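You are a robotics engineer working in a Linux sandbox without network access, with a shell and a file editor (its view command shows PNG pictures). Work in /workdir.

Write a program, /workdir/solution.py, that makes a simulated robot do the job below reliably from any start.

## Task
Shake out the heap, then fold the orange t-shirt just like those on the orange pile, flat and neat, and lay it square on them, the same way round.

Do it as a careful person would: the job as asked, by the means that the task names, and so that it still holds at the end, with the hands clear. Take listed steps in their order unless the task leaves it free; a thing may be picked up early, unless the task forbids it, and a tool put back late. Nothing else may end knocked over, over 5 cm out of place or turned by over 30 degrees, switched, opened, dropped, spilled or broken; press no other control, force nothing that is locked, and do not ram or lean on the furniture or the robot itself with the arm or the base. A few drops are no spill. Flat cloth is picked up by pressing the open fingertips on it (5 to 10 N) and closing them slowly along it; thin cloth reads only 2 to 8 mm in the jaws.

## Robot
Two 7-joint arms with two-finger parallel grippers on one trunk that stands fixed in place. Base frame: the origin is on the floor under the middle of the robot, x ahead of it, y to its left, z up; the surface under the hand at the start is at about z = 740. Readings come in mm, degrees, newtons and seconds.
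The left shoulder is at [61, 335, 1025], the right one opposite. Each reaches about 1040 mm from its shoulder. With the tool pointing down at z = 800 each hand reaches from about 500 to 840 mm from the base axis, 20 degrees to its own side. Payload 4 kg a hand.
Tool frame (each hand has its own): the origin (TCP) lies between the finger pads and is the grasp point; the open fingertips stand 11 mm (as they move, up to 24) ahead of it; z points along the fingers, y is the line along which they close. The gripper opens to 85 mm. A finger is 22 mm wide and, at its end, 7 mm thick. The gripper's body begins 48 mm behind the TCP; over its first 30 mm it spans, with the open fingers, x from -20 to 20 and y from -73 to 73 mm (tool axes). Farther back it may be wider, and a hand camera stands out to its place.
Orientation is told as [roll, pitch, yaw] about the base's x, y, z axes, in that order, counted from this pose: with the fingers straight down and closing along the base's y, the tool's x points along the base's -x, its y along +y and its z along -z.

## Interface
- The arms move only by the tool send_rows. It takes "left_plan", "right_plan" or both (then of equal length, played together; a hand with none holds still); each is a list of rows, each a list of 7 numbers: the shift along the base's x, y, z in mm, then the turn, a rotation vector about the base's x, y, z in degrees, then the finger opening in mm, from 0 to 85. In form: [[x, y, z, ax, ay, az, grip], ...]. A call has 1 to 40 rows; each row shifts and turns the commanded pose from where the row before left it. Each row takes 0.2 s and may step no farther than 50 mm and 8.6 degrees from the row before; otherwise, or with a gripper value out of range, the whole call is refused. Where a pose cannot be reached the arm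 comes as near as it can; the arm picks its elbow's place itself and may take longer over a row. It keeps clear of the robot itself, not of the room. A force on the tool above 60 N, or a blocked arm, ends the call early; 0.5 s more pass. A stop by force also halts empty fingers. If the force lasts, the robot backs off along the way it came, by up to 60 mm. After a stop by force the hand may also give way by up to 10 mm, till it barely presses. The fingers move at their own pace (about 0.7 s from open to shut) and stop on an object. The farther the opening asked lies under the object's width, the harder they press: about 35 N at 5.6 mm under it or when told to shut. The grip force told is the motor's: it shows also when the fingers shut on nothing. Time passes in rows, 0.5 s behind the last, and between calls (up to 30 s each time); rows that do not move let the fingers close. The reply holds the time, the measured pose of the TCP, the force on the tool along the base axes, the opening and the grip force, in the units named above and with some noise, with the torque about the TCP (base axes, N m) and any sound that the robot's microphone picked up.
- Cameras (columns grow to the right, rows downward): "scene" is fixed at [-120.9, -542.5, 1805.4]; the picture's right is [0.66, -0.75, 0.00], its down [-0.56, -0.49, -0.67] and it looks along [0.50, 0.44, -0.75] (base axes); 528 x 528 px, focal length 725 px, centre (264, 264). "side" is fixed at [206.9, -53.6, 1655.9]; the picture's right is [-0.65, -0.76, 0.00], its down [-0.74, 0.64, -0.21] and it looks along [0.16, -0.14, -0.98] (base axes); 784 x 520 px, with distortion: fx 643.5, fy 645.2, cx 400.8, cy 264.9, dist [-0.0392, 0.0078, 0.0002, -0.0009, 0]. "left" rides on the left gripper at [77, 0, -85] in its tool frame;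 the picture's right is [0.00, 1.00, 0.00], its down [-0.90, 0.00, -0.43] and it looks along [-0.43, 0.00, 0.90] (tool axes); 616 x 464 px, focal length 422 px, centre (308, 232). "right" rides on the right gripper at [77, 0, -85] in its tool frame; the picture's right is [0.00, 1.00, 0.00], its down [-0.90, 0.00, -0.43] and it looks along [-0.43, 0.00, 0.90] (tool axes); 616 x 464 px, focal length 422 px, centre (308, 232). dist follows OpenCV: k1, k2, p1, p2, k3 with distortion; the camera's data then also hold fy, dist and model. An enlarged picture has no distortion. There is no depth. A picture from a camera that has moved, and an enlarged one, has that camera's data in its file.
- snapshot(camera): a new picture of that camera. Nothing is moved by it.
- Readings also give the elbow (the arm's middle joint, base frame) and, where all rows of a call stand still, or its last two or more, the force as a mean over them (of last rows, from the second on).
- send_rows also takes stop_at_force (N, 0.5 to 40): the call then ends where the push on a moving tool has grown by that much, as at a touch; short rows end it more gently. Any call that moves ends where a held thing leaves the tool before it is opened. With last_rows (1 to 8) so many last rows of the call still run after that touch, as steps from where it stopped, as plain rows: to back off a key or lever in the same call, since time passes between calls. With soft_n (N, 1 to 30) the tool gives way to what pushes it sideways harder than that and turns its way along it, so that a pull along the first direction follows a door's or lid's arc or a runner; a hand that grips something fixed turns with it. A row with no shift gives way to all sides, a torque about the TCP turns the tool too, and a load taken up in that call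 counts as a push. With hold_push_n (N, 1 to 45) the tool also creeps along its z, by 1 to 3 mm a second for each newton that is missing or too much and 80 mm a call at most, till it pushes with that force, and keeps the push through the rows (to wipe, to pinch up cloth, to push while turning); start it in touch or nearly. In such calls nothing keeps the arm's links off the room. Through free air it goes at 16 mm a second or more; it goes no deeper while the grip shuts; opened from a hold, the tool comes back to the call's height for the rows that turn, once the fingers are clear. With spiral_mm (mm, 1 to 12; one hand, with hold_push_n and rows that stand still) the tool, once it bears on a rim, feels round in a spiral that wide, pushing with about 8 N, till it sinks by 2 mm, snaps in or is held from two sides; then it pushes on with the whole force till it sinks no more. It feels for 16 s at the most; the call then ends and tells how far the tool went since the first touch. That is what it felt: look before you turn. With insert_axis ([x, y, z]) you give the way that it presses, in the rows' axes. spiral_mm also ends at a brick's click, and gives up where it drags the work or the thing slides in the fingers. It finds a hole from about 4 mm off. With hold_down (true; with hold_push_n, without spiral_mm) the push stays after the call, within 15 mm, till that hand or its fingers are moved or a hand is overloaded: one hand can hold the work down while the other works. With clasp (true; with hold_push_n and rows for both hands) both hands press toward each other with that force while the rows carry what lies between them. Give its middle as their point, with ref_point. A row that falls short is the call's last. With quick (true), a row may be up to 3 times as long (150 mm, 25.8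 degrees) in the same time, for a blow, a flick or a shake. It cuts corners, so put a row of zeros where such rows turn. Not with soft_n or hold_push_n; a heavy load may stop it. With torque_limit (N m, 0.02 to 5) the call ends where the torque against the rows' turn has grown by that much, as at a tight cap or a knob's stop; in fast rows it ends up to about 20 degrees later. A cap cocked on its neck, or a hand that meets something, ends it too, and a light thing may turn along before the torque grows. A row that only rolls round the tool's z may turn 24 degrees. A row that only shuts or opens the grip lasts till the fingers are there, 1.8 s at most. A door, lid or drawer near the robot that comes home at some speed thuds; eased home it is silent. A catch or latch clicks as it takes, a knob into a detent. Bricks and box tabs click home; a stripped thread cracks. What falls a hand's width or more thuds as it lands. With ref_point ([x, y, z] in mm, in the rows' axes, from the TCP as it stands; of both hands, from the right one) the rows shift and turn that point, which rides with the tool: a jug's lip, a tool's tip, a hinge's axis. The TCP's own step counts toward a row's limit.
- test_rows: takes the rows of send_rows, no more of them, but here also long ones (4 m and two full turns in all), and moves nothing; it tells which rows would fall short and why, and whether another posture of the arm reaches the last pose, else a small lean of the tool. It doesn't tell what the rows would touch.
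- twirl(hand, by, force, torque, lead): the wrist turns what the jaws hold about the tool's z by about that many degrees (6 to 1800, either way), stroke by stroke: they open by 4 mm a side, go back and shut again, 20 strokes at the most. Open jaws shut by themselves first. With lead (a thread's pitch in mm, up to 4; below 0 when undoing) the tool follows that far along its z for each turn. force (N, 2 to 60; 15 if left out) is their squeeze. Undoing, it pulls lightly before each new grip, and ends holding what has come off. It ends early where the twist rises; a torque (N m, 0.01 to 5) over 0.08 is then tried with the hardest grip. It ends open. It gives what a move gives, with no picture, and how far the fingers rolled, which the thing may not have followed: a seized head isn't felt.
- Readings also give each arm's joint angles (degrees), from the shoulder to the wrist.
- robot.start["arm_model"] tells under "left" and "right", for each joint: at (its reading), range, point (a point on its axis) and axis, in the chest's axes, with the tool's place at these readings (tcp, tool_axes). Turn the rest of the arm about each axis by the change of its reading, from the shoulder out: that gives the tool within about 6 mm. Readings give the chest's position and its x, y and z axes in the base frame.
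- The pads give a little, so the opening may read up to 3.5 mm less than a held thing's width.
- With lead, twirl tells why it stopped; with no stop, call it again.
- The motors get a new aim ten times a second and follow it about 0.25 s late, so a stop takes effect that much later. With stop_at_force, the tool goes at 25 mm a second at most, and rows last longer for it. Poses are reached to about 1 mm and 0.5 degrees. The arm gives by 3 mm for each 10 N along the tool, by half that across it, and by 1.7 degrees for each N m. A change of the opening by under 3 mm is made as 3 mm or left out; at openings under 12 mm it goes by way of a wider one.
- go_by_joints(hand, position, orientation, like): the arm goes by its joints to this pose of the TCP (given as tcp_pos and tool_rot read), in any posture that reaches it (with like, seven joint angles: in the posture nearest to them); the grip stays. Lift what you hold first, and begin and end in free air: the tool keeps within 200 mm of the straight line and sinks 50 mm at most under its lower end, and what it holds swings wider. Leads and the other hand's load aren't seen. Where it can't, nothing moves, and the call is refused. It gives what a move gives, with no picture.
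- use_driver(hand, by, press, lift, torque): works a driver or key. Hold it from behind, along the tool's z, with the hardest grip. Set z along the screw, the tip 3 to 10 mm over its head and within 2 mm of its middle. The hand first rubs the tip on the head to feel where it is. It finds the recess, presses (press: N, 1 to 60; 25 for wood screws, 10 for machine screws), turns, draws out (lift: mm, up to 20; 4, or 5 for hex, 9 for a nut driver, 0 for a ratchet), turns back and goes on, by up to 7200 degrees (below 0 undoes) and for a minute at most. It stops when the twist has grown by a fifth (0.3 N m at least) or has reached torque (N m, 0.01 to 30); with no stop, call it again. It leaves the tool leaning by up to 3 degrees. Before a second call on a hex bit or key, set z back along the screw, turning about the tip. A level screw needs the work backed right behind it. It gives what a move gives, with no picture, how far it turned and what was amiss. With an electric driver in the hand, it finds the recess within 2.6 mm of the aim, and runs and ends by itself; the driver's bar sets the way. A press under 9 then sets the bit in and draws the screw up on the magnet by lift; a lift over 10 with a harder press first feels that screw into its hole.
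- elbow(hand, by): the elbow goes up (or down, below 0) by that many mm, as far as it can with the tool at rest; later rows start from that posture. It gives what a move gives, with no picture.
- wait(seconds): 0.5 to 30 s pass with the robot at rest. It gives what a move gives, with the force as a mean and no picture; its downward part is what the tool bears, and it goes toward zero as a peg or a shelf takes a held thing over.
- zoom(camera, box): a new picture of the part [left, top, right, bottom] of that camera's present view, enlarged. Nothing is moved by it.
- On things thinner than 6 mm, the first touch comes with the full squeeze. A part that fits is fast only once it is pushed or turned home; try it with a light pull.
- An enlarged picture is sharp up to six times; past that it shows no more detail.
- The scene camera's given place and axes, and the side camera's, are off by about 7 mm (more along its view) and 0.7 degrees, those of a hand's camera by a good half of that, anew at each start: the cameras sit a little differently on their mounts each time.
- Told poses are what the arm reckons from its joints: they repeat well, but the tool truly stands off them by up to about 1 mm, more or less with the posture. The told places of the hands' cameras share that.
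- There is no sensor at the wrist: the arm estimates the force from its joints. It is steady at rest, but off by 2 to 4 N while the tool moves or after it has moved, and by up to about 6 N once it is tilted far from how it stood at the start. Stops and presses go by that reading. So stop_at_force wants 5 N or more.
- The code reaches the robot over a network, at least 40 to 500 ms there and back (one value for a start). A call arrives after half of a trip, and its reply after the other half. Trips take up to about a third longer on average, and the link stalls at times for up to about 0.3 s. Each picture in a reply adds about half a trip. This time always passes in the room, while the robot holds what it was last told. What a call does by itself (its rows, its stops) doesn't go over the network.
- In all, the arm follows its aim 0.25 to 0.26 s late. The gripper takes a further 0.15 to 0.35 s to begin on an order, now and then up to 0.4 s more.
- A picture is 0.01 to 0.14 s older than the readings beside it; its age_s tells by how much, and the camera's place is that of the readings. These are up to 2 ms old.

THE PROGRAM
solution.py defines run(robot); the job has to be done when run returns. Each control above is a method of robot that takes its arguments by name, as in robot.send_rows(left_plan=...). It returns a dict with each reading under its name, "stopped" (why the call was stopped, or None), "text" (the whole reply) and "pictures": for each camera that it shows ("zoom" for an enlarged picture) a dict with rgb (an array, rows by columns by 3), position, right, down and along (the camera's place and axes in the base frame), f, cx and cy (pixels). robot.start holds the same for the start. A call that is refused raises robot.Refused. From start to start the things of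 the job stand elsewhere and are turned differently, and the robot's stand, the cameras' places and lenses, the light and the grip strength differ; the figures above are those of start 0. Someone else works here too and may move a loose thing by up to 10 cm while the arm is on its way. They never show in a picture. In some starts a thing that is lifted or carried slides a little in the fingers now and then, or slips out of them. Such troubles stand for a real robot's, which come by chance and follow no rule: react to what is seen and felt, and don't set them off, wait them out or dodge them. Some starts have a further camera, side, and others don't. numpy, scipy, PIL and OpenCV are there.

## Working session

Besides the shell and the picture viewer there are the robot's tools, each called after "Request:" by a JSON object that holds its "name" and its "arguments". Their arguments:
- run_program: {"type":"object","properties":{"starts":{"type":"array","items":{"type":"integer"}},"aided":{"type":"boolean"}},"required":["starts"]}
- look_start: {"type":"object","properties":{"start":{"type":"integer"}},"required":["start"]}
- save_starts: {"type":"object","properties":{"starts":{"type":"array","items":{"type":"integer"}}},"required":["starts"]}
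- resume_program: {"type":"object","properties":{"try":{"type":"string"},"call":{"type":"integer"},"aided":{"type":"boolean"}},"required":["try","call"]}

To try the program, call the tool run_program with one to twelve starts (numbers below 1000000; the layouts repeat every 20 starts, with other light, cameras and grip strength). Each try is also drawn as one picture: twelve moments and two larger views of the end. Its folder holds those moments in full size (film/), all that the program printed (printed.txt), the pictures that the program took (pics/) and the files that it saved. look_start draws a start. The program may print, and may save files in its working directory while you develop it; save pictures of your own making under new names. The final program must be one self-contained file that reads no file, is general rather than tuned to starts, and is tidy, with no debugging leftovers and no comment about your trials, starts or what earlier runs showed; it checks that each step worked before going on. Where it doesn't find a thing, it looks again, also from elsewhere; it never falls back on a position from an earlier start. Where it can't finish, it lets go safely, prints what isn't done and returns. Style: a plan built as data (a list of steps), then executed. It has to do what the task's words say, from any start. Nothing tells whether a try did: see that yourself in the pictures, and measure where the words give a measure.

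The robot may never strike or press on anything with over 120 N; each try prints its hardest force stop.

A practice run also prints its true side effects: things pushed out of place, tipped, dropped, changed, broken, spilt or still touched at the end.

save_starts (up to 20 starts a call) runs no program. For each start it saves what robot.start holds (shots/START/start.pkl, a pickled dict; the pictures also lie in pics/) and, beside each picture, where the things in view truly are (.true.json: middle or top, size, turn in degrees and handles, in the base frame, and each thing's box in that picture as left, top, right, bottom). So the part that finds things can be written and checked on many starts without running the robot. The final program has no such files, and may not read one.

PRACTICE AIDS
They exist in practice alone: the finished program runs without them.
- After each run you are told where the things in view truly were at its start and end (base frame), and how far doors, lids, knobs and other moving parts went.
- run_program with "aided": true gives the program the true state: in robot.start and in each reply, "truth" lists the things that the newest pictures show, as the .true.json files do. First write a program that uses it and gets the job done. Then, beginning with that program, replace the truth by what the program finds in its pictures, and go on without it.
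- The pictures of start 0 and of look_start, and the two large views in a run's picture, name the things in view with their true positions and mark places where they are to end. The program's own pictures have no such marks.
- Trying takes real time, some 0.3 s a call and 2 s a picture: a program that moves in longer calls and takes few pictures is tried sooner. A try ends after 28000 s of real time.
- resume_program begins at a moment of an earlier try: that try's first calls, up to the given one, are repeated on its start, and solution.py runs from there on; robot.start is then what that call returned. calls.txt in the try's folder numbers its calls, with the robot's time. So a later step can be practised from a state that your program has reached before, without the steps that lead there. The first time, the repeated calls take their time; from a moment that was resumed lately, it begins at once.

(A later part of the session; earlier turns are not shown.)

```bash
cd /workdir && cat dev/src/c_pattern.py dev/src/d_arms.py
```

```text
# ---------------------------------------------------------------- the shirt's pattern

# Half of a flat t-shirt: u from the middle line, v from the hem.
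HEM_CORNER = (175, 0)
ARMPIT = (175, 292)
CUFF_LOW = (207, 280)
CUFF_TOP = (275, 362)
SHOULDER = (149, 435)
COLLAR_TIP = (52, 474)
NAPE = (25, 455)
CHEST = (0, 328)


def pattern_fields():
    half = np.array([HEM_CORNER, ARMPIT, CUFF_LOW, CUFF_TOP, SHOULDER, COLLAR_TIP, NAPE], float)
    ring = np.vstack([half, half[::-1] * [-1, 1], half[:1]])
    along = np.r_[0, np.cumsum(np.linalg.norm(np.diff(ring, axis=0), axis=1))]
    steps = np.linspace(0, along[-1], 90, endpoint=False)
    edge = np.column_stack([np.interp(steps, along, ring[:, k]) for k in (0, 1)])
    corner = np.array([-400.0, -120.0])
    mask = cv2.fillPoly(np.zeros((800, 720), np.uint8), [(ring - corner)[:, ::-1].astype(np.int32)], 1)
    return edge, corner, signed_distance(mask)


PATTERN_EDGE, PATTERN_CORNER, PATTERN_DISTANCE = pattern_fields()
PATTERN_MIDDLE = 260.0


class Drapes:
    """Guesses of how the shirt lies: flat but for one straight fold.

    A row holds the place of the pattern's middle, the heading of its collar,
    the fold line (the heading of its normal and its offset from that place),
    and the per cent by which the cloth is drawn out along it and gathered across it.
    """

    def __init__(self, rows):
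        self.x, self.y, turn, normal, self.offset, drawn, gathered = np.atleast_2d(rows).T[:, :, None]
        self.ax, self.ay = np.cos(np.radians(turn)), np.sin(np.radians(turn))
        self.nx, self.ny = np.cos(np.radians(normal)), np.sin(np.radians(normal))
        self.long, self.short = 1 + drawn / 100, 1 - gathered / 100

    def beyond(self, x, y):
        return (x - self.x) * self.nx + (y - self.y) * self.ny - self.offset

    def scaled(self, x, y, along, across):
        slide = ((y - self.y) * self.nx - (x - self.x) * self.ny) * (along - 1)
        rise = self.beyond(x, y) * (across - 1)
        return x - slide * self.ny + rise * self.nx, y + slide * self.nx + rise * self.ny

    def spread(self, u, v):
        v = v - PATTERN_MIDDLE
        return self.scaled(self.x + u * self.ay + v * self.ax, self.y - u * self.ax + v * self.ay,
                           self.long, self.short)

    def folded(self, u, v):
        x, y = self.spread(u, v)
        over = 2 * np.maximum(self.beyond(x, y), 0)
        return x - over * self.nx, y - over * self.ny

    def off_pattern(self, x, y, mirror=1):
        x, y = self.scaled(x, y, 1 / self.long, mirror / self.short)
        dx, dy = x - self.x, y - self.y
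        return look_up(PATTERN_DISTANCE, PATTERN_CORNER, dx * self.ay - dy * self.ax,
                       dx * self.ax + dy * self.ay + PATTERN_MIDDLE)

    def misfit(self, patch, cap):
        """Mean distance between the guessed outline and the one that is seen."""
        x, y = patch.outline[::max(len(patch.outline) // 130, 1)].T
        miss = np.maximum(self.beyond(x, y), np.minimum(self.off_pattern(x, y), self.off_pattern(x, y, -1)))
        spill = np.maximum(patch.outside(*self.folded(*PATTERN_EDGE.T)), 0)
        return np.minimum(np.abs(miss), cap).mean(axis=1) + np.minimum(spill, cap).mean(axis=1)


def refine(rows, cost_of, scale, rounds=30, brood=30):
    """Improve each guess by a random search with shrinking steps."""
    random = np.random.default_rng(0)
    for size in np.geomspace(1, 0.06, rounds):
        steps = random.normal(size=(len(rows), brood, 7)) * scale * size
        steps[:, 0] = 0
        tried = rows[:, None] + steps
        tried[..., 5:] = np.clip(tried[..., 5:], [-6, 0], [2, 14])
        cost = cost_of(Drapes(tried.reshape(-1, 7))).reshape(len(rows), brood)
        rows = tried[np.arange(len(rows)), cost.argmin(axis=1)]
    return rows, cost.min(axis=1)


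def first_guesses(patch):
    """Each long side of the hull as the fold, with the pattern at every turn."""
    corners = patch.corners(8)
    rows = [[*patch.centre, 0, 0, 0, 0, 0]]
    for a, b in zip(corners, np.roll(corners, -1, axis=0)):
        if gap(a, b) < 120:
            continue
        along = unit(b - a)
        normal = left_of(along) * np.sign((a - patch.centre) @ left_of(along))
        seen_along, seen_across = patch.hull @ along, patch.hull @ normal
        for turn in range(0, 360, 5):
            edge = np.vstack(Drapes([0, 0, turn, 0, 0, 0, 0]).spread(*PATTERN_EDGE.T)).T
            slide = (seen_along.min() + seen_along.max() - (edge @ along).min() - (edge @ along).max()) / 2
            rise = seen_across.min() - (edge @ normal).min()
            rows.append([*(along * slide + normal * rise), turn, heading(normal), seen_across.max() - rise, 0, 0])
    return np.array(rows)


class Lie:
    """The best guess of how a patch of cloth lies, and its mean error."""

    def __init__(self, patch):
        self.patch = patch
        rows = first_guesses(patch)
        rows = rows[np.argsort(Drapes(rows).misfit(patch, 40))[:40]]
        rows, cost = refine(rows, lambda drapes: drapes.misfit(patch, 25), [12, 12, 4, 3, 12, 2, 3], 36, 36)
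        self.drape, self.error = Drapes(rows[cost.argmin()]), float(cost.min())

    def place(self, u, v):
        return np.ravel(self.drape.folded(u, v))

    def is_bare(self, u, v):
        """Whether a point of the pattern shows at the outline with no other layer there."""
        clearance = self.drape.off_pattern(*self.drape.spread(u, v), -1)[0, 0]
        return clearance > 12 and abs(self.patch.outside(*self.place(u, v))) < 35

    def shoulders_free(self):
        return self.error < 10.5 and all(self.is_bare(side * 135, 432) for side in (1, -1))


def flat_frame(patch):
    """The frame of an unfolded shirt, from the middle of its hem, and the mean error; sleeves may droop."""
    def frame_of(row):
        return Frame(row[:2] - toward(row[2]) * PATTERN_MIDDLE, toward(row[2]))

    rows = np.array([[*patch.centre, turn, 0, 5000, 0, 0] for turn in range(0, 360, 10)], float)
    rows = rows[np.argsort(Drapes(rows).misfit(patch, 40))[:6]]
    rows, cost = refine(rows, lambda drapes: drapes.misfit(patch, 40), [12, 12, 4, 0, 0, 0, 0], 15)
    rough = rows[cost.argmin()]
    u, v = frame_of(rough).local(patch.outline)
    body = patch.outline[(np.abs(u) < 130) | (v < 250)][::5]
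    rows, cost = refine(np.tile(rough, (6, 1)),
                        lambda drapes: np.minimum(np.abs(drapes.off_pattern(*body.T)), 15).mean(axis=1),
                        [10, 10, 3, 0, 0, 0, 0])
    return frame_of(rows[cost.argmin()]), float(cost.min())


class Profile:
    """A patch measured in a frame."""

    def __init__(self, patch, frame):
        self.patch, self.frame = patch, frame
        self.u, self.v = frame.local(patch.outline)

    def side(self, side, v, band=6):
        """How far the cloth reaches from the axis to one side, at v."""
        near = np.abs(self.v - v) <= band
        return float((side * self.u[near]).max()) if near.any() else 0.0

    def end(self, end, u, band=6):
        """The v of the far (1) or near (-1) end of the cloth, at u."""
        near = np.abs(self.u - u) <= band
        return end * float((end * self.v[near]).max()) if near.any() else np.nan

    def collar(self, leeway=40):
        """The u midway between the two tips of the collar, where they show at the far end."""
        def peak(u):
            return self.end(1, u, 3) - (self.end(1, u - 20, 3) + self.end(1, u + 20, 3)) / 2

        places = np.arange(-leeway, leeway + 1, 2)
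        fit = [peak(u - COLLAR_TIP[0]) + peak(u + COLLAR_TIP[0]) - abs(u) / 20 for u in places]
        return float(places[np.argmax(np.nan_to_num(fit, nan=-99))])

    def along_outline(self, start, length, side):
        """Walk a length along the outline from a point, away from the axis; the point reached and its inward normal."""
        ring = self.patch.outline[::4]
        first = int(np.argmin(np.linalg.norm(ring - start, axis=1)))
        ring = np.roll(ring, -first, axis=0)
        if side * self.frame.local(ring[8])[0] < side * self.frame.local(ring[-8])[0]:
            ring = np.roll(ring[::-1], 1, axis=0)
        walked = np.cumsum(np.linalg.norm(np.diff(ring, axis=0), axis=1))
        point = ring[np.searchsorted(walked, length) + 1]
        return point, self.patch.inward(point, 25)


# ---------------------------------------------------------------- the arms

DOWN = np.diag([-1.0, 1.0, -1.0])
TIP = 22.0                  # shut fingertips stand this far ahead of the TCP
WRIST_TO_TIP, UPPER_ARM, FOREARM = 332.0, 421.0, 314.0
WALL_X, SHELF_X, SHELF_Z = 850.0, 575.0, 1415.0
HAND_BULK = [(120, 105, 70), (230, 60, 45), (332, 70, 65)]      # behind the tips: distance, width, height
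HOME_YAW = 110.0
HOME_JOINTS = [-25, 15, 0, 100, 0, 65, 100]

# Where fingertips are to be, and how the hand is turned about the vertical.
Spot = namedtuple("Spot", "point z yaw")
# A pinch ends at point. With a sweep direction, one finger stands still there
# and the other comes in from that side; without, both close in evenly.
Pinch = namedtuple("Pinch", "point yaw sweep", defaults=(np.zeros(2),))


def orientation(roll, pitch, yaw):
    return Rotation.from_euler("xyz", [roll, pitch, yaw], degrees=True).as_matrix() @ DOWN


def shoulder_of(hand):
    return np.array([60.0, SIDE[hand] * 335.0, 1025.0])


def lean_for(hand, tip):
    """The least outward lean that suits reach and wrist, and keeps off the wall and its shelf."""
    offset = tip - shoulder_of(hand)
    radius = np.hypot(*offset[:2])
    lean = np.radians(np.arange(-30.0, 86.0))
    out = radius - WRIST_TO_TIP * np.sin(lean)
    up = offset[2] + WRIST_TO_TIP * np.cos(lean)
    span = np.hypot(out, up)
    at_wrist = np.clip((span ** 2 + FOREARM ** 2 - UPPER_ARM ** 2) / (2 * span * FOREARM), -1, 1)
    bend = np.degrees(np.arctan2(up, out) - np.arccos(at_wrist) - lean) + 90
    trouble = np.maximum(span - 712, 0) + np.maximum(260 - span, 0) + 5 * np.maximum(bend - 108, 0)
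    for behind, width, height in HAND_BULK:
        front = tip[0] - behind * np.sin(lean) * offset[0] / radius + width
        top = tip[2] + behind * np.cos(lean) + height
        bracket = SHELF_Z - 0.58 * np.maximum(front - SHELF_X - 50, 0)
        trouble += np.maximum(np.maximum(np.minimum(front - SHELF_X + 15, top - bracket + 15), front - WALL_X + 5), 0)
    return lean[np.argmin(trouble + 1e-3 * np.abs(lean))]


def pose_for(hand, spot):
    """TCP and tool axes that put the fingertips at a spot."""
    tip = np.array([*spot.point, spot.z], float)
    outward = unit([*(tip - shoulder_of(hand))[:2], 0])
    tilt = Rotation.from_rotvec(np.cross(outward, [0, 0, 1]) * lean_for(hand, tip))
    axes = tilt.as_matrix() @ orientation(0, 0, spot.yaw)
    return tip - TIP * axes[:, 2], axes


def yaw_closing_along(hand, direction):
    """Of the two yaws that close the fingers along a direction, the one nearer to home."""
    yaw = heading(direction) - 90
    return yaw + 180 * round((SIDE[hand] * (HOME_YAW + 10) - yaw) / 180)


class Arms:
    def __init__(self, robot):
        self.robot = robot
        self.now = robot.start
        self.grip = {h: 85.0 if self.opening(h) > 20 else 0.0 for h in HANDS}

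    def position(self, hand):
        return np.array(self.now[hand + "_tcp_pos"], float)

    def axes(self, hand):
        return orientation(*self.now[hand + "_tool_rot"])

    def opening(self, hand):
        return self.now[hand + "_grip_width"]

    def holds(self, hand):
        return self.grip[hand] == 0 and self.opening(hand) > 0.8

    def spot(self, hand):
        axes = self.axes(hand)
        tip = self.position(hand) + TIP * axes[:, 2]
        x, y, z, w = Rotation.from_matrix(axes @ DOWN).as_quat()
        yaw = SIDE[hand] * 150 + wrap(np.degrees(2 * np.arctan2(z, w)) - SIDE[hand] * 150)
        return Spot(tip[:2], tip[2], yaw)

    def send(self, plans, **options):
        self.now = self.robot.send_rows(**{h + "_plan": rows for h, rows in plans.items()}, **options)
        if self.now["stopped"] and "stop_at_force" not in options:
            raise Setback(self.now["stopped"].split(";")[0])

    def move(self, poses, step=45.0, **options):
        """Go through a list of {hand: (TCP, axes)}; the hands keep pace with each other."""
        at = {h: (self.position(h), self.axes(h)) for h in poses[0]}
        plans = {h: [] for h in at}
        for goal in poses:
            legs = {h: np.r_[goal[h][0] - at[h][0],
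                             Rotation.from_matrix(goal[h][1] @ at[h][1].T).as_rotvec(degrees=True)] for h in at}
            count = int(np.ceil(max(max(np.linalg.norm(d[:3]) / step, np.linalg.norm(d[3:]) / 8, 0.1)
                                    for d in legs.values())))
            for h, leg in legs.items():
                plans[h] += [[*map(float, leg / count), self.grip[h]]] * count
            at = goal
        for first in range(0, len(next(iter(plans.values()))), 40):
            self.send({h: rows[first:first + 40] for h, rows in plans.items()}, **options)
        return max(gap(self.position(h), at[h][0]) for h in at)

    def travel(self, way, step=45.0, within=25.0):
        """Take the fingertips through a list of {hand: Spot}, leaning as the arms need."""
        at = {h: self.spot(h) for h in way[0]}
        poses = []
        for goal in way:
            legs = {h: (np.r_[at[h].point, at[h][1:]], np.r_[goal[h].point, goal[h][1:]]) for h in at}
            count = int(np.ceil(max(max(gap(a[:3], b[:3]) / (2.95 * step), abs(a[3] - b[3]) / 31, 0.1)
                                    for a, b in legs.values())))
            for share in np.arange(1, count + 1) / count:
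                between = {h: a + (b - a) * share for h, (a, b) in legs.items()}
                poses.append({h: pose_for(h, Spot(p[:2], p[2], p[3])) for h, p in between.items()})
            at = goal
        if self.move(poses, step) > within:
            raise Setback("a hand fell short of its aim")

    def raised(self, hands, by):
        return {h: self.spot(h)._replace(z=self.spot(h).z + by) for h in hands}

    def set_grip(self, hands, width):
        self.grip.update({h: float(width) for h in hands})
        self.send({h: [[0, 0, 0, 0, 0, 0, float(width)]] for h in hands})

    @staticmethod
    def home_spot(hand):
        return Spot(np.array([400.0, SIDE[hand] * 500.0]), 1000.0, SIDE[hand] * HOME_YAW)

    def unwind(self, hand):
        """Go home by the joints if the arm has drifted into an awkward posture."""
        bends = np.array(self.now[hand + "_joint angles"]) - HOME_JOINTS
        position, axes = pose_for(hand, self.home_spot(hand))
        if np.abs(bends).max() < 45 and gap(self.position(hand), position) < 20:
            return
        turn = Rotation.from_matrix(axes @ DOWN).as_euler("xyz", degrees=True)
        try:
            self.now = self.robot.go_by_joints(hand=hand, position=position.tolist(),
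                                               orientation=turn.tolist(), like=HOME_JOINTS)
        except self.robot.Refused:
            pass

    def go_home(self, hands=HANDS):
        self.grip.update({h: 85.0 for h in hands})
        above = {h: self.spot(h)._replace(z=max(self.spot(h).z, 900)) for h in hands}
        self.travel([above, {h: self.home_spot(h) for h in hands}], within=np.inf)
        for hand in hands:
            self.unwind(hand)

    def pinch(self, pinches, width=32.0, push=7.0, floor=TABLE_Z):
        """Press the open fingertips on the cloth and close them along it."""
        self.grip.update({h: width for h in pinches})
        run_up = {h: p.sweep * (width / 2 - 2) for h, p in pinches.items()}
        over = [{h: Spot(p.point + run_up[h] + [0, SIDE[h] * aside], floor + height, p.yaw)
                 for h, p in pinches.items()} for aside, height in ((40, 170), (0, 80), (0, 24))]
        self.travel(over, within=8)
        self.move([{h: (self.position(h) - [0, 0, 35], self.axes(h)) for h in pinches}], 5, stop_at_force=6)
        plans = {h: [[0, 0, 0, 0, 0, 0, width]]
                 + [[*map(float, -run_up[h] / 3), 0, 0, 0, 0, width * left / 3] for left in (2, 1, 0)]
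                 + [[0] * 7] for h in pinches}
        self.grip.update({h: 0.0 for h in pinches})
        self.send(plans, hold_push_n=push)
        if not all(self.holds(h) for h in pinches):
            self.let_go(pinches)
            raise Setback("the fingers shut on nothing")

    def let_go(self, hands, width=30.0):
        self.set_grip(hands, width)
        self.move([{h: (self.position(h) - 45 * self.axes(h)[:, 2] + [0, 0, lift], self.axes(h))
                    for h in hands} for lift in (10, 80)], 25)

    def check_hold(self, hands):
        if not all(self.holds(h) for h in hands):
            raise Setback("the shirt slipped out of the fingers")

    def shake(self, hands, across, times=2):
        """Quick strokes up and down, then to and fro along a level direction."""
        bob, sway = np.array([0, 0, 75.0]), np.r_[across, 0] * 55
        strokes = [-bob, bob] * times + [sway, -2 * sway, 2 * sway, -sway] + [0 * bob] * 3
        self.send({h: [[*map(float, s), 0, 0, 0, 0] for s in strokes] for h in hands}, quick=True)
        self.check_hold(hands)

    def span(self):
        return gap(self.spot("left").point, self.spot("right").point)

    def pull_taut(self, longest):
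        """Part the hands step by step until the cloth between them begins to pull."""
        apart = unit(self.position("left") - self.position("right"))
        pulls = []
        while self.span() < longest:
            self.send({h: [[*map(float, apart * SIDE[h] * 6), 0, 0, 0, 0]] for h in HANDS})
            self.check_hold(HANDS)
            pulls.append(np.subtract(self.now["right_force"], self.now["left_force"]) @ apart / 2)
            slack = np.clip(np.median(pulls[:3]), -1.0, 0.8)
            if pulls[-1] > slack + 2.8 or (len(pulls) > 1 and np.mean(pulls[-2:]) > slack + 1.7):
                break
        return self.span()

    def look_down(self, hand, point, height):
        """Top-view pictures from above a point, with the fingers open and shut so that they hide nothing."""
        axes = orientation(0, 25, 180)
        goal = np.array([point[0] - 34, point[1], TABLE_Z + height - 110])
        self.grip[hand] = 85.0
        start = self.spot(hand)
        self.travel([{hand: Spot((start.point + goal[:2]) / 2, max(start.z, goal[2] - 120), SIDE[hand] * 150)}],
                    within=np.inf)
        self.move([{hand: (goal, axes)}])
        pictures = [self.robot.snapshot(camera=hand)["pictures"][hand]]
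        self.set_grip([hand], 0)
        return pictures + [self.robot.snapshot(camera=hand)["pictures"][hand]]
```

```bash
cd /workdir && cat dev/src/e_job.py; cat dev/wrap.py dev/x.py dev/mk.sh dev/sum.sh dev/g.py dev/v.py
```

```text
# ---------------------------------------------------------------- the job

X, Y = np.eye(2)
FOLDED_SIZE = np.array([215.0, 244.0])      # rough width and length of a folded shirt
PILE_TOP = TABLE_Z + 40
WORK_X = 490.0
LAID_TO_X = 705.0                           # where the held edge ends after a shake
SHOULDER_HOLD = 160.0                       # from the nape to the points that it is laid flat from

Pile = namedtuple("Pile", "frame size patch")


def box_of(patch):
    """Frame and size of the smallest rectangle round a patch; the axis is along one side."""
    centre, size, turn = cv2.minAreaRect(patch.hull.astype(np.float32))
    return Frame(np.array(centre), toward(turn + 90)), np.array(size)


def pair_at(centre, turn, span, z, yaws):
    """Both hands a span apart; at turn 0 the left one is on the left."""
    return {h: Spot(np.asarray(centre) + SIDE[h] * toward(turn + 90) * span / 2, z, yaw + turn)
            for h, yaw in zip(HANDS, yaws)}


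def hands_for(points):
    """Two points in the order left, right, and the turn of that pair; the arms do not cross."""
    def turn_of(pair):
        return wrap(heading(pair[0] - pair[1]) - 90)

    def reach(pair):
        return max(gap(p, shoulder_of(h)[:2]) for h, p in zip(HANDS, pair)) + 8 * max(abs(turn_of(pair)) - 90, 0)

    left, right = min((points, points[::-1]), key=reach)
    return left, right, turn_of((left, right))


def yaws_for(*turns):
    """Hand yaws, counted from the pair's turn, that keep the wrists in range through these turns."""
    def fitting(own):
        return 90 if min(own) > -50 else 270 if max(own) < 30 else HOME_YAW

    return fitting(turns), -fitting(np.negative(turns))


class Job:
    def __init__(self, robot):
        self.arms = Arms(robot)
        self.random = np.random.default_rng(1)
        self.table_left = None      # y of the table's free edge
        self.pile = None
        self.shirt = None           # the shirt as last seen
        self.frame = None           # its frame while it is being folded
        self.missed = []            # holds that have failed since the shirt was last moved
        self.just_spread = False    # whether both hands have just laid it down
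        self.thin_spreads = 0       # how often in a row that left it twisted

    @property
    def middle(self):
        """The middle of the free part of the table."""
        return np.array([WORK_X, self.table_left - 300])

    # ------------------------------------------------------------ looking

    def cloth_seen(self, pictures, z):
        on_table = (MAP_Y < self.table_left + 6) & (MAP_X > 185) & (MAP_X < 848)
        masks = [cloth_in(top_view(p, z) * on_table[..., None]) for p in pictures]
        return np.any([m[0] for m in masks], axis=0), np.any([m[1] for m in masks], axis=0)

    def find_table(self):
        for y in (-20, 180):
            pictures = self.arms.look_down("left", (WORK_X, y), 640)
            view = top_view(pictures[0], TABLE_Z)[(MAP_X[:, 0] > 420) & (MAP_X[:, 0] < 800)]
            green = (view[..., 1] > 1.12 * view[..., 0] + 2).mean(axis=0) > 0.35
            seen = (view.max(axis=2) > 0).mean(axis=0) > 0.9
            if green.any() and MAP_Y[0, green].max() < MAP_Y[0, seen].max() - 20:
                self.table_left = float(MAP_Y[0, green].max())
                return
        raise Setback("the table's edge is not in view")

    def pile_in(self, pictures):
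        for patch in patches(*self.cloth_seen(pictures, PILE_TOP - 8)):
            frame, size = box_of(patch)
            if np.abs(np.sort(size) - FOLDED_SIZE - 10).max() > 40 or patch.area < 0.85 * size.prod():
                continue
            if len(patch.printed) < 500:
                continue
            to_collar = frame.origin - patch.printed.mean(axis=0)
            quarter = round(wrap(heading(to_collar) - heading(frame.axis)) / 90)
            axis = toward(heading(frame.axis) + 90 * quarter)
            return Pile(Frame(frame.origin, axis), size[::-1] if quarter % 2 else size, patch)
        return None

    def find_pile(self):
        """Find the pile from high up, then measure it from straight above."""
        places = [(450, self.table_left - 740), (560, self.table_left - 640), (380, self.table_left - 820)]
        if self.pile:
            places.insert(0, self.pile.frame.origin)
        for place in places:
            rough = self.pile_in(self.arms.look_down("right", place, 470))
            if rough and gap(rough.frame.origin, place) > 25:
                rough = self.pile_in(self.arms.look_down("right", rough.frame.origin, 470)) or rough
            if rough:
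                self.pile = rough
                break
        self.arms.go_home(["right"])
        if not rough:
            raise Setback("the pile is not in view")

    def look(self, z=TABLE_Z + 6):
        """Find the shirt on the free part of the table."""
        for shift in (40, -120):
            pictures = self.arms.look_down("left", self.middle + [0, shift], 640)
            cloth, pale = self.cloth_seen(pictures, z)
            found = patches(cloth & (self.pile.patch.distance > 28), pale, 8000)
            if found:
                self.shirt = found[0]
                self.arms.grip["left"] = 85.0
                self.arms.travel([{"left": Spot(self.middle + [-60, 250], 1020, 130)}], within=np.inf)
                return self.shirt
        self.arms.go_home(["left"])
        raise Setback("the shirt is not in view")

    def survey(self):
        for hand in HANDS:
            self.arms.unwind(hand)
        self.find_table()
        self.arms.go_home(["left"])
        self.find_pile()
        self.look(TABLE_Z + 25)

    # ------------------------------------------------------------ shaking out

    def trail(self, hand):
        """Shake the shirt from one hand and lay it out in a line, its lowest point first."""
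        yaw = SIDE[hand] * HOME_YAW
        start = self.middle + [-165, -SIDE[hand] * 205]
        end = self.middle + [200, SIDE[hand] * 180]
        over = self.middle - [60, 0]
        self.arms.travel([self.arms.raised([hand], 70), {hand: Spot(over, 1150, yaw)}, {hand: Spot(over, 1360, yaw)}])
        self.arms.shake([hand], X)
        self.arms.travel([{hand: Spot(start, 1350, yaw)}, {hand: Spot(end, TABLE_Z + 25, yaw)}])
        self.arms.let_go([hand], 50)

    def hang_from(self, corner):
        near_left = gap(corner, shoulder_of("left")[:2]) < 790
        hand = "left" if near_left else "right"
        if hand == "right":
            self.arms.go_home(["left"])
        inward = self.shirt.inward(corner)
        self.arms.pinch({hand: Pinch(corner + 20 * inward, yaw_closing_along(hand, left_of(inward)))}, 40)
        self.trail(hand)

    def spread_from(self, corners):
        """Shake the shirt out between both hands and lay it down away from the robot."""
        left, right, turn = hands_for([c + 22 * self.shirt.inward(c) for c in corners])
        yaws, span = yaws_for(turn, 0), 0.94 * gap(left, right)
        self.arms.pinch({"left": Pinch(left, yaws[0] + turn), "right": Pinch(right, yaws[1] + turn)}, 40)

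        def at(x, z):
            return pair_at([x, self.middle[1] - 10], 0, span, z, yaws)

        halfway = pair_at((left + right) / 4 + self.middle / 2, turn / 2, span, 950, yaws)
        self.arms.travel([self.arms.raised(HANDS, 70), halfway, at(450, 1100), at(430, 1225)])
        self.arms.shake(HANDS, X, 1)
        span = 0.965 * self.arms.pull_taut(570)
        self.arms.travel([at(430, 1225)])
        self.arms.shake(HANDS, X)
        self.arms.travel([at(340, 1220), at(440, 1050), at(610, 840), at(LAID_TO_X, TABLE_Z + 20)])
        self.arms.check_hold(HANDS)
        self.arms.let_go(HANDS, 45)

    def worth(self, corner):
        """Sharp corners that are easy to reach and have not just failed make good holds."""
        x, y = corner
        awkward = max(x - 755, 250 - x, y - self.table_left + 15, 0)
        failed = sum(gap(corner, point) < 50 for point in self.missed)
        return -500 * self.shirt.bluntness(corner) - 4 * awkward - 200 * failed + self.random.normal(0, 10)

    def next_holds(self):
        """Opposite corners where the pattern shows them; else what hung lowest, with a corner far from it."""
        shirt, lie = self.shirt, Lie(self.shirt)
        corners = shirt.corners(14)
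        pairs = [(0, a, b) for i, a in enumerate(corners) for b in corners[:i]]
        for side in (1, -1):
            diagonal = [(side * HEM_CORNER[0], HEM_CORNER[1]), (-side * CUFF_TOP[0], CUFF_TOP[1])]
            if lie.error < 10.5 and all(lie.is_bare(*p) for p in diagonal):
                a, b = (shirt.nearest_edge(lie.place(*p)) for p in diagonal)
                pairs.append((60, a, b))

        def merit(pair):
            bonus, a, b = pair
            hung = max(LAID_TO_X - a[0], LAID_TO_X - b[0]) if self.just_spread else 0
            return bonus + gap(a, b) + 1.2 * hung + self.worth(a) + self.worth(b) - 300 * (gap(a, b) < 290)

        return max(pairs, key=merit)[1:]

    def shake_out(self):
        """Unless the shoulders lie free already, lift and shake the shirt by the best holds that show."""
        if not self.shoulders_show():
            return
        holds = self.next_holds()
        self.missed += holds
        self.thin_spreads = self.thin_spreads + 1 if self.just_spread and self.shirt.area < 80000 else 0
        self.just_spread = False
        if gap(*holds) > 290 and self.thin_spreads < 3:
            self.spread_from(holds)
            self.just_spread = True
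        else:
            self.hang_from(max(holds, key=lambda p: gap(p, self.shirt.centre) + self.worth(p)))
        self.missed = []
        self.arms.go_home()
        self.look()

    def shoulders_show(self):
        if not Lie(self.shirt).shoulders_free():
            return "the shoulders do not lie free yet"

    # ------------------------------------------------------------ laying flat

    def shoulder_holds(self):
        """Two points just inside the shoulders, the way to the collar, and whether the print faces up."""
        shirt = self.shirt
        frame, error = flat_frame(shirt)
        place = frame.world if error < 7.5 and shirt.area > 145000 else Lie(shirt).place
        ends = [place(side * SHOULDER[0], SHOULDER[1]) for side in (1, -1)]
        up = left_of(unit(ends[0] - ends[1]))
        up *= np.sign(up @ (place(0, 450) - place(0, 400)))
        yoke = Profile(shirt, Frame((ends[0] + ends[1]) / 2, up))
        middle = yoke.collar()
        nape = yoke.frame.world(middle, yoke.end(1, middle))
        off = np.abs(np.linalg.norm(shirt.outline - nape, axis=1) - SHOULDER_HOLD) + np.maximum(-60 - yoke.v, 0)
        edges = [shirt.outline[np.argmin(off + 999 * (side * (yoke.u - middle) < 0))] for side in (1, -1)]
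        chest = np.linalg.norm(shirt.printed - place(*CHEST), axis=1) < 85
        return [p + 18 * shirt.inward(p, 25) for p in edges], up, chest.sum() > 40

    def lay_flat(self):
        """Hang the shirt from its shoulders, and draw it over the table's edge, front down."""
        holds, up, print_up = self.shoulder_holds()
        left, right, turn = hands_for(holds)
        front = -up if print_up else up
        end_turn = -90 if front @ toward(turn) > 0 else 90
        yaws, span = yaws_for(turn, 0, end_turn), max(gap(left, right), 275)
        self.just_spread = False
        self.arms.pinch({"left": Pinch(left, yaws[0] + turn), "right": Pinch(right, yaws[1] + turn)}, 30)

        def at(inside, z, x=WORK_X, turn=end_turn):
            return pair_at([x, self.table_left - inside], turn, span, z, yaws)

        halfway = pair_at((left + right) / 4 + self.middle / 2, turn / 2, span, 950, yaws)
        self.arms.travel([self.arms.raised(HANDS, 70), halfway, at(240, 1100, 450, 0), at(220, 1225, 430, 0)])
        self.arms.shake(HANDS, X)
        self.arms.travel([at(110, 1220, 430, end_turn * 0.6), at(20, 1215, 450)] + [at(*p) for p in self.lay_way()], 48)
        self.arms.check_hold(HANDS)
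        self.arms.let_go(HANDS, 28)
        self.arms.go_home()
        self.look()

    def lay_way(self):
        return [(-45, 1190), (-45, 1105), (60, 1080), (250, 930), (420, 795), (490, TABLE_Z + 10)]

    def lies_flat(self):
        self.frame, error = flat_frame(self.shirt)
        shape = Profile(self.shirt, self.frame)
        if error > 7.5:
            return "it does not lie spread"
        if len(self.shirt.printed) > 200:
            return "the print faces up"
        if abs(wrap(heading(self.frame.axis) + 90)) > 20:
            return "it lies askew"
        hem = [shape.end(-1, u) for u in range(-110, 111, 22)]
        top = [shape.end(1, side * 52, 12) for side in (1, -1)]
        if not (np.ptp(hem) < 22 and min(top) - np.median(hem) > 452):
            return "the hem or the collar is turned under"
        for side in (1, -1):
            if min(shape.side(side, v) for v in range(30, 400, 20)) < 140:
                return "a side is turned under"
            if max(shape.side(side, v) for v in range(270, 400, 10)) < 200:
                return "a sleeve is hidden"

    # ------------------------------------------------------------ folding

    def fold_over(self, pinches, goals, z):
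        """Pinch, carry in an arch to the goals, and let go there."""
        self.arms.pinch(pinches)
        way = []
        for angle in np.linspace(0, np.pi, 7)[1:]:
            way.append({h: Spot(p.point + (goals[h] - p.point) * (1 - np.cos(angle)) / 2,
                                TABLE_Z + 4 + 0.29 * gap(goals[h], p.point) * np.sin(angle)
                                + (z - TABLE_Z - 4) * min(angle, 1), p.yaw) for h, p in pinches.items()})
        self.arms.travel(way, 25)
        self.arms.let_go(pinches, 28)
        self.arms.go_home()

    def fold_side(self, side):
        """Fold one side with its sleeve onto the back."""
        frame, shape = self.frame, Profile(self.shirt, self.frame)
        outward = -left_of(frame.axis) * side
        line = FOLDED_SIZE[0] / 2
        hem_v = shape.end(-1, side * 125) + 25
        hem_u = shape.side(side, hem_v) - 24
        on_sleeve, inward = shape.along_outline(frame.world(side * SHOULDER[0], SHOULDER[1]), 122, side)
        pinches = {"left": Pinch(frame.world(side * hem_u, hem_v), yaw_closing_along("left", outward), outward),
                   "right": Pinch(on_sleeve + 22 * inward, yaw_closing_along("right", outward), outward)}
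        goals = {"left": frame.world(side * (2 * line - hem_u), hem_v),
                 "right": frame.world(side * (2 * line - 244), 355)}
        self.fold_over(pinches, goals, TABLE_Z + 18)
        self.look(TABLE_Z + 8)

    def side_is_straight(self, side):
        shape = Profile(self.shirt, self.frame)
        reach = np.array([shape.side(side, v) for v in range(25, 430, 15)])
        if reach.max() > FOLDED_SIZE[0] / 2 + 17 or reach.min() < FOLDED_SIZE[0] / 2 - 22:
            return "the fold is not straight"

    def square_frame(self, first, last):
        """Set the frame midway between the two long edges, as they run from v = first to last."""
        shape = Profile(self.shirt, self.frame)
        along = np.arange(first, last, 10.0)
        slope, offset = np.polyfit(along, [(shape.side(1, v) - shape.side(-1, v)) / 2 for v in along], 1)
        origin = self.frame.world(offset, 0)
        self.frame = Frame(origin, unit(self.frame.world(offset + slope, 1) - origin))
        return Profile(self.shirt, self.frame)

    def across_pair(self, v, half_span, sweep):
        """Pinches on both sides of the axis, the left hand nearer to the robot."""
        near, far = sorted((self.frame.world(side * half_span, v[side]) for side in (1, -1)), key=lambda p: p[0])
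        turn = wrap(heading(near - far) - 90)
        return {"left": Pinch(near, 90 + turn, sweep), "right": Pinch(far, turn - 270, sweep)}

    def fold_in_half(self):
        """Fold the hem up to just under the collar's tips."""
        shape = self.square_frame(30, 420)
        top = np.mean([shape.end(1, side * 52, 12) for side in (1, -1)])
        pinches = self.across_pair({side: shape.end(-1, side * 80) + 28 for side in (1, -1)}, 80, -self.frame.axis)
        goals = {h: self.frame.world(self.frame.local(p.point)[0], top - 42) for h, p in pinches.items()}
        self.fold_over(pinches, goals, TABLE_Z + 26)
        self.look(TABLE_Z + 15)

    def is_neat(self):
        size = np.sort(box_of(self.shirt)[1])
        if np.abs(size - FOLDED_SIZE).max() > 22 or self.shirt.area < 0.86 * size.prod():
            return "the folded shirt measures %.0f by %.0f" % tuple(size)

    # ------------------------------------------------------------ stacking

    def stack(self):
        """Carry the shirt by its fold and lay it on the pile, collar first."""
        self.find_pile()
        shape = Profile(self.shirt, self.frame)
        shape = self.square_frame(shape.v.min() + 20, shape.v.max() - 50)
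        fold = {side: shape.end(-1, side * 80) for side in (1, -1)}
        length = shape.v.max() - np.mean(list(fold.values()))
        pinches = self.across_pair({side: v + 28 for side, v in fold.items()}, 80, -self.frame.axis)
        self.arms.pinch(pinches, 45, 8)
        centre = (pinches["left"].point + pinches["right"].point) / 2
        turn, pile, hang = pinches["left"].yaw - 90, self.pile.frame, length - 30

        def at(place, angle, z):
            return pair_at(place, angle, 160, z, (90, -270))

        def over_pile(v, z):
            return at(pile.world(0, v), heading(pile.axis), PILE_TOP + z)

        held = 28 - length / 2
        self.arms.travel([at(centre + self.frame.axis * 15, turn, TABLE_Z + 95),
                          at(centre + self.frame.axis * 90, turn, TABLE_Z + 215),
                          at(centre + self.frame.axis * 130, turn, TABLE_Z + 310),
                          over_pile(held + hang + 5, hang + 60)], 32)
        self.arms.travel([over_pile(held + (hang + 5) * left, 12 + hang * up)
                          for left, up in ((0.98, 1.1), (0.75, 0.95), (0.4, 0.62), (0.12, 0.25), (0, 0.02))], 22)
        self.arms.let_go(HANDS, 45)
        self.arms.go_home()

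    def lies_on_pile(self):
        pictures = self.arms.look_down("right", self.pile.frame.origin, 470)
        self.arms.go_home(["right"])

    # ------------------------------------------------------------ after a setback

    def put_down(self):
        """Lay whatever is held on the free part of the table, and take the hands away."""
        arms = self.arms
        holding = [h for h in HANDS if arms.holds(h)]
        if len(holding) == 2:
            low = {h: arms.spot(h)._replace(z=float(np.clip(arms.spot(h).z - 60, 900, 1100))) for h in HANDS}
            shift = self.middle - (low["left"].point + low["right"].point) / 2
            arms.travel([low] + [{h: Spot(spot.point + shift, z, spot.yaw) for h, spot in low.items()}
                                 for z in (1000, TABLE_Z + 60)], 30, np.inf)
            arms.let_go(HANDS, 50)
        elif holding:
            hand, other = holding[0], HANDS[holding[0] == "left"]
            arms.grip[other] = 85.0
            arms.travel([arms.raised(HANDS, 50),
                         {hand: Spot(self.middle, 1150, SIDE[hand] * HOME_YAW), other: arms.home_spot(other)}],
                        within=np.inf)
            self.trail(hand)
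        arms.go_home()

    def recover(self):
        for _ in range(3):
            try:
                self.put_down()
                if self.pile:
                    self.look()
                return
            except (Setback, self.arms.robot.Refused) as trouble:
                print("  while recovering:", trouble)


# ---------------------------------------------------------------- the plan

# A check tells what is amiss, or nothing. If a step fails, the plan goes back to its fallback.
Step = namedtuple("Step", "name action check fallback args", defaults=((),))

PLAN = [
    Step("survey", Job.survey, None, "survey"),
    Step("shake out", Job.shake_out, Job.shoulders_show, "shake out"),
    Step("lay flat", Job.lay_flat, Job.lies_flat, "shake out"),
    Step("fold far side", Job.fold_side, Job.side_is_straight, "shake out", (-1,)),
    Step("fold near side", Job.fold_side, Job.side_is_straight, "shake out", (1,)),
    Step("fold in half", Job.fold_in_half, Job.is_neat, "shake out"),
    Step("stack", Job.stack, Job.lies_on_pile, "shake out"),
]
MOST_STEPS = 60


def run(robot):
    job = Job(robot)
    names = [step.name for step in PLAN]
    index = 0
    for _ in range(MOST_STEPS):
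        step = PLAN[index]
        try:
            step.action(job, *step.args)
            amiss = step.check and step.check(job, *step.args)
        except (Setback, robot.Refused) as trouble:
            amiss = str(trouble)
            job.recover()
        print(f"{step.name}: {amiss or 'done'}")
        index = names.index(step.fallback) if amiss else index + 1
        if index == len(PLAN):
            return
    print("Not done:", ", ".join(names[index:]))

# ======== practice wrapper
import time as _time, pickle as _pickle, builtins as _b, traceback as _tb
_L=open('log.txt','a'); _T0=_time.time(); _S=dict(calls=0,n=0,truth=None,pile=None,t=0,stage='')
def log(*a): _b.print(*a,file=_L,flush=True)
def print(*a): log('>>>',f"t={_S['t']:.0f} real={_time.time()-_T0:.0f} call={_S['calls']}",*a)
class _Robot:
    def __init__(s,r): s.r=r; s.start=r.start; s.Refused=r.Refused; s.keep(r.start); _S['t']=r.start['t']
    def keep(s,r):
        for t in r.get('truth') or []:
            if t['name']=='orange t-shirt': _S['truth']=t
            if t['name']=='folded orange t-shirt' and t['centre'][2]>765: _S['pile']=t
    def __getattr__(s,n):
        def f(**k):
            import sys
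            try: L=getattr(s.r,n)(**k)
            except s.Refused as e: log('REFUSED',n,e); raise
            _S['calls']+=1; s.keep(L); _S['t']=L.get('t',_S['t'])
            if n not in('snapshot','zoom'):
                who=[]; fr=sys._getframe(1)
                while fr and len(who)<5:
                    if fr.f_code.co_name not in('send','move','f','run','_run','w'): who.append(fr.f_code.co_name)
                    if fr.f_code.co_name=='run': break
                    fr=fr.f_back
                hs=[h for h in HANDS if h+'_plan' in k or k.get('hand')==h]
                log(f"#{_S['calls']} {n if n!='send_rows' else ''} {'<'.join(who)} t={L['t']} r={_time.time()-_T0:.0f} {'STOP '+L['stopped'][:90] if L['stopped'] and 'stop_at_force' not in k else ''}",*[f"| {h[0]} {np.round(L[h+'_tcp_pos']).astype(int)} {np.round(L[h+'_tool_rot']).astype(int)} F{L[h+'_force']} w{L[h+'_grip_width']} j{np.round(L[h+'_joint angles']).astype(int)}" for h in hs],[l[:200] for l in L['text'].split('\n') if 'reach' in l or 'sound' in l or 'heard' in l] or '')
            return L
        return f
_ld=Arms.look_down
def look_down(s,hand,point,height):
    P=_ld(s,hand,point,height); _S['n']+=1
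    import sys; fr=sys._getframe(1); who=[]
    while fr and len(who)<2: who.append(fr.f_code.co_name); fr=fr.f_back
    name=who[1] if who[0]=='look' else who[0]
    J=_S.get('job')
    enc=[{**{k:v for k,v in p.items() if k!='rgb'},'png':cv2.imencode('.png',p['rgb'])[1]} for p in P]
    _pickle.dump(dict(P=enc,truth=_S['truth'],pile=_S['pile'],hand=hand,name=name,yl=J.table_left,frame=J.frame and tuple(J.frame),est=J.pile and (tuple(J.pile.frame),J.pile.size),call=_S['calls'],t=_S['t']),open(f"L{_S['n']:02d}_{name}.pkl",'wb'))
    t=_S['truth']
    if t: log('TRUTH',_S['n'],name,f"call={_S['calls']}",{k:t[k] for k in('centre','own_corners','neck','lies_open','top_z','corners')})
    return P
Arms.look_down=look_down
_ji=Job.__init__
def _init(s,r): _ji(s,r); _S['job']=s
Job.__init__=_init
_run=run
def run(robot):
    R=_Robot(robot)
    try:
        if 'prepare' in globals(): prepare(R)
        _run(R)
    except SystemExit: pass
    except Exception: log(_tb.format_exc()); _b.print(_tb.format_exc()[-120:])
    _b.print('t',_S['t'])
MOST_STEPS=9
cd /workdir; cat dev/src/*.py > dev/sol.py
if [ "$1" = final ]; then cp dev/sol.py solution.py; else cat dev/sol.py dev/wrap.py dev/x.py > solution.py; fi
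python3 -c "import ast;ast.parse(open('solution.py').read())"
for d in $(ls -d /workdir/runs/$1_start* | sort -t t -k3 -V); do echo -n "${d##*start}: "; grep '>>>\|VARIANT\|Error' $d/log.txt | sed 's/>>> t=[0-9]* real=[0-9]* call=//; s/shake out: the shoulders do not lie free yet/s/; s/: done/+/; s/Not done.*/ND/' | cut -c1-110 | tr '\n' ';' ; echo; done
# grid: python3 dev/g.py RUN starts cols [regex]
import sys; A=sys.argv[1:]; sys.argv=['']
exec(open('/workdir/dev/v.py').read().split("if __name__")[0])
T=[]; cols=int(A[2])
for s in A[1].split(','):
    t=[tile(f) for f in sorted(glob.glob(f'runs/{A[0]}_start{s}/L*.pkl')) if re.search(A[3] if len(A)>3 else 'shake|lay|recover|fold|lies',f.split('/')[-1])]
    n=-(-max(len(t),1)//cols)*cols
    T+=(t+[np.zeros((640,640,3),'u1')]*cols)[:n]
mont(T,cols=cols,w=min(640,1980//cols))
import sys,glob,pickle,re; sys.path.insert(0,'/workdir/dev')
from mont import mont
exec(open('/workdir/dev/sol.py').read())
np.set_printoptions(precision=1,suppress=True)
def px(p): return int(round(p[1]-MAP_CORNER[1])),int(round(p[0]-MAP_CORNER[0]))
def load(f):
    d=pickle.load(open(f,'rb'))
    for p in d['P']: p['rgb']=cv2.imdecode(p['png'],1)
    return d
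def job(d):
    J=Job.__new__(Job); J.table_left=d['yl']; J.frame=d['frame'] and Frame(*d['frame']); J.random=np.random.default_rng(1); return J
def pile_frame(d):
    t=d['pile']; return Frame(np.array(t['centre'][:2]),toward(t['yaw']+90))
def shirt(d,z=746):
    J=job(d); c,p=J.cloth_seen(d['P'],z)
    if d['est']:
        u,v=Frame(*d['est'][0]).local(np.dstack([MAP_X,MAP_Y])); c&=(np.abs(u)>140)|(np.abs(v)>160)
    P=patches(c,p,8000); J.shirt=P[0] if P else None
    return J
def merged(d,z=746):
    a,b=[top_view(p,z) for p in d['P'][:2]]
    q=d['P'][0]; m=np.zeros(q['rgb'].shape,'u1'); m[285:,:165]=255; m[285:,435:]=255
    k=top_view({**q,'rgb':m},z)>100
    return np.where(k,b,a)
def tile(f,fit=True,txt=None):
    d=load(f)
    if d['hand']=='right':
        z=795 if 'lies' in d['name'] else 780
        o=np.ascontiguousarray(merged(d,z).clip(0,255).astype('u1')[:,:,::-1])
        if d['pile']:
            F=pile_frame(d); cv2.polylines(o,[np.array([px(F.world(a*107.5,b*122)) for a,b in((1,1),(1,-1),(-1,-1),(-1,1))])],True,(255,255,0),1); c=F.origin
        else: c=np.array(d['P'][0]['position'][:2])
        if d['truth']:
            for p in d['truth']['corners']: cv2.circle(o,px(p),3,(255,0,0),-1)
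        o=np.pad(o,((200,200),(200,200),(0,0))); a,b=px(c)
        o=cv2.resize(o[b:b+400,a:a+400][::-1,::-1],(640,640))
    else:
        o=np.ascontiguousarray(merged(d).clip(0,255).astype('u1')[:,:,::-1]); yc=(d['yl'] or 300)-300; extra=''
        if fit and d['yl'] and d['name']=='shake_out':
            J=shirt(d)
            if J.shirt:
                L=Lie(J.shirt); extra=f' {L.error:.1f}'
                if L.error<14: cv2.polylines(o,[np.array([px(p) for p in np.vstack(L.drape.folded(*PATTERN_EDGE.T)).T])],True,(255,255,255),2)
        if d['truth']:
            for p,c in zip(d['truth']['own_corners']+[d['truth']['neck']],[(255,0,0)]*2+[(0,255,0)]*2+[(255,0,255)]): cv2.circle(o,px(p),6,c,-1)
        o=np.ascontiguousarray(o[30:670,px((0,yc-320))[0]:px((0,yc+320))[0]][::-1,::-1])
        d['name']+=extra
    o=np.ascontiguousarray(o)
    cv2.putText(o,txt or f"{re.search(r'start(\d+)',f)[1]}:{re.search(r'/L(\d+)',f)[1]} {d['name']}",(8,630),0,1.2,(255,255,255),3)
    return o
def runs(r): return sorted(glob.glob(f'/workdir/runs/{r}_start*'),key=lambda s:int(s.split('start')[1]))
if __name__=='__main__':
    r,pat,cols=sys.argv[1],sys.argv[2],int(sys.argv[3]); rows=len(sys.argv)>4
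    T=[]
    for d in runs(r):
        t=[tile(f) for f in sorted(glob.glob(d+'/L*.pkl')) if re.search(pat,f)]
        if rows: t=(t+[np.zeros((640,640,3),'u1')]*cols)[:cols]
        T+=t
    mont(T,cols=cols,w=min(640,1920//cols))
```

```bash
cd /workdir && python3 dev/g.py 021 1 4 && bash dev/sum.sh 021; ls runs/021_start1 runs/006_start1 runs/005_start1 | head -80; ls dev/e*.py
```

```text
1: 25 survey+;25 shake out+;40 lay flat: the hem or the collar is turned under;65 shake out+;81 lay flat+;94 fold far side+;107 fold near side: the fold is not straight;131 s;156 s;156 ND;
runs/005_start1:
calls.txt
film
film.png
log.txt
look03_flat.pkl
p01_hang.jpg
p02_hang.jpg
pics
printed.txt
solution.py
top03_flat.jpg

runs/006_start1:
calls.txt
film
film.png
log.txt
look01_flat.pkl
pics
printed.txt
solution.py
top01_flat.jpg

runs/021_start1:
L01_find_table.pkl
L02_find_pile.pkl
L03_find_pile.pkl
L04_survey.pkl
L05_lay_flat.pkl
L06_shake_out.pkl
L07_lay_flat.pkl
L08_fold_side.pkl
L09_fold_side.pkl
L10_shake_out.pkl
L11_shake_out.pkl
calls.txt
film
film.png
log.txt
pics
printed.txt
solution.py
dev/e1.py
dev/e10.py
dev/e11.py
dev/e12.py
dev/e13.py
dev/e2.py
dev/e3.py
dev/e4.py
dev/e5.py
dev/e6.py
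dev/e7.py
dev/e8.py
dev/e9.py
```

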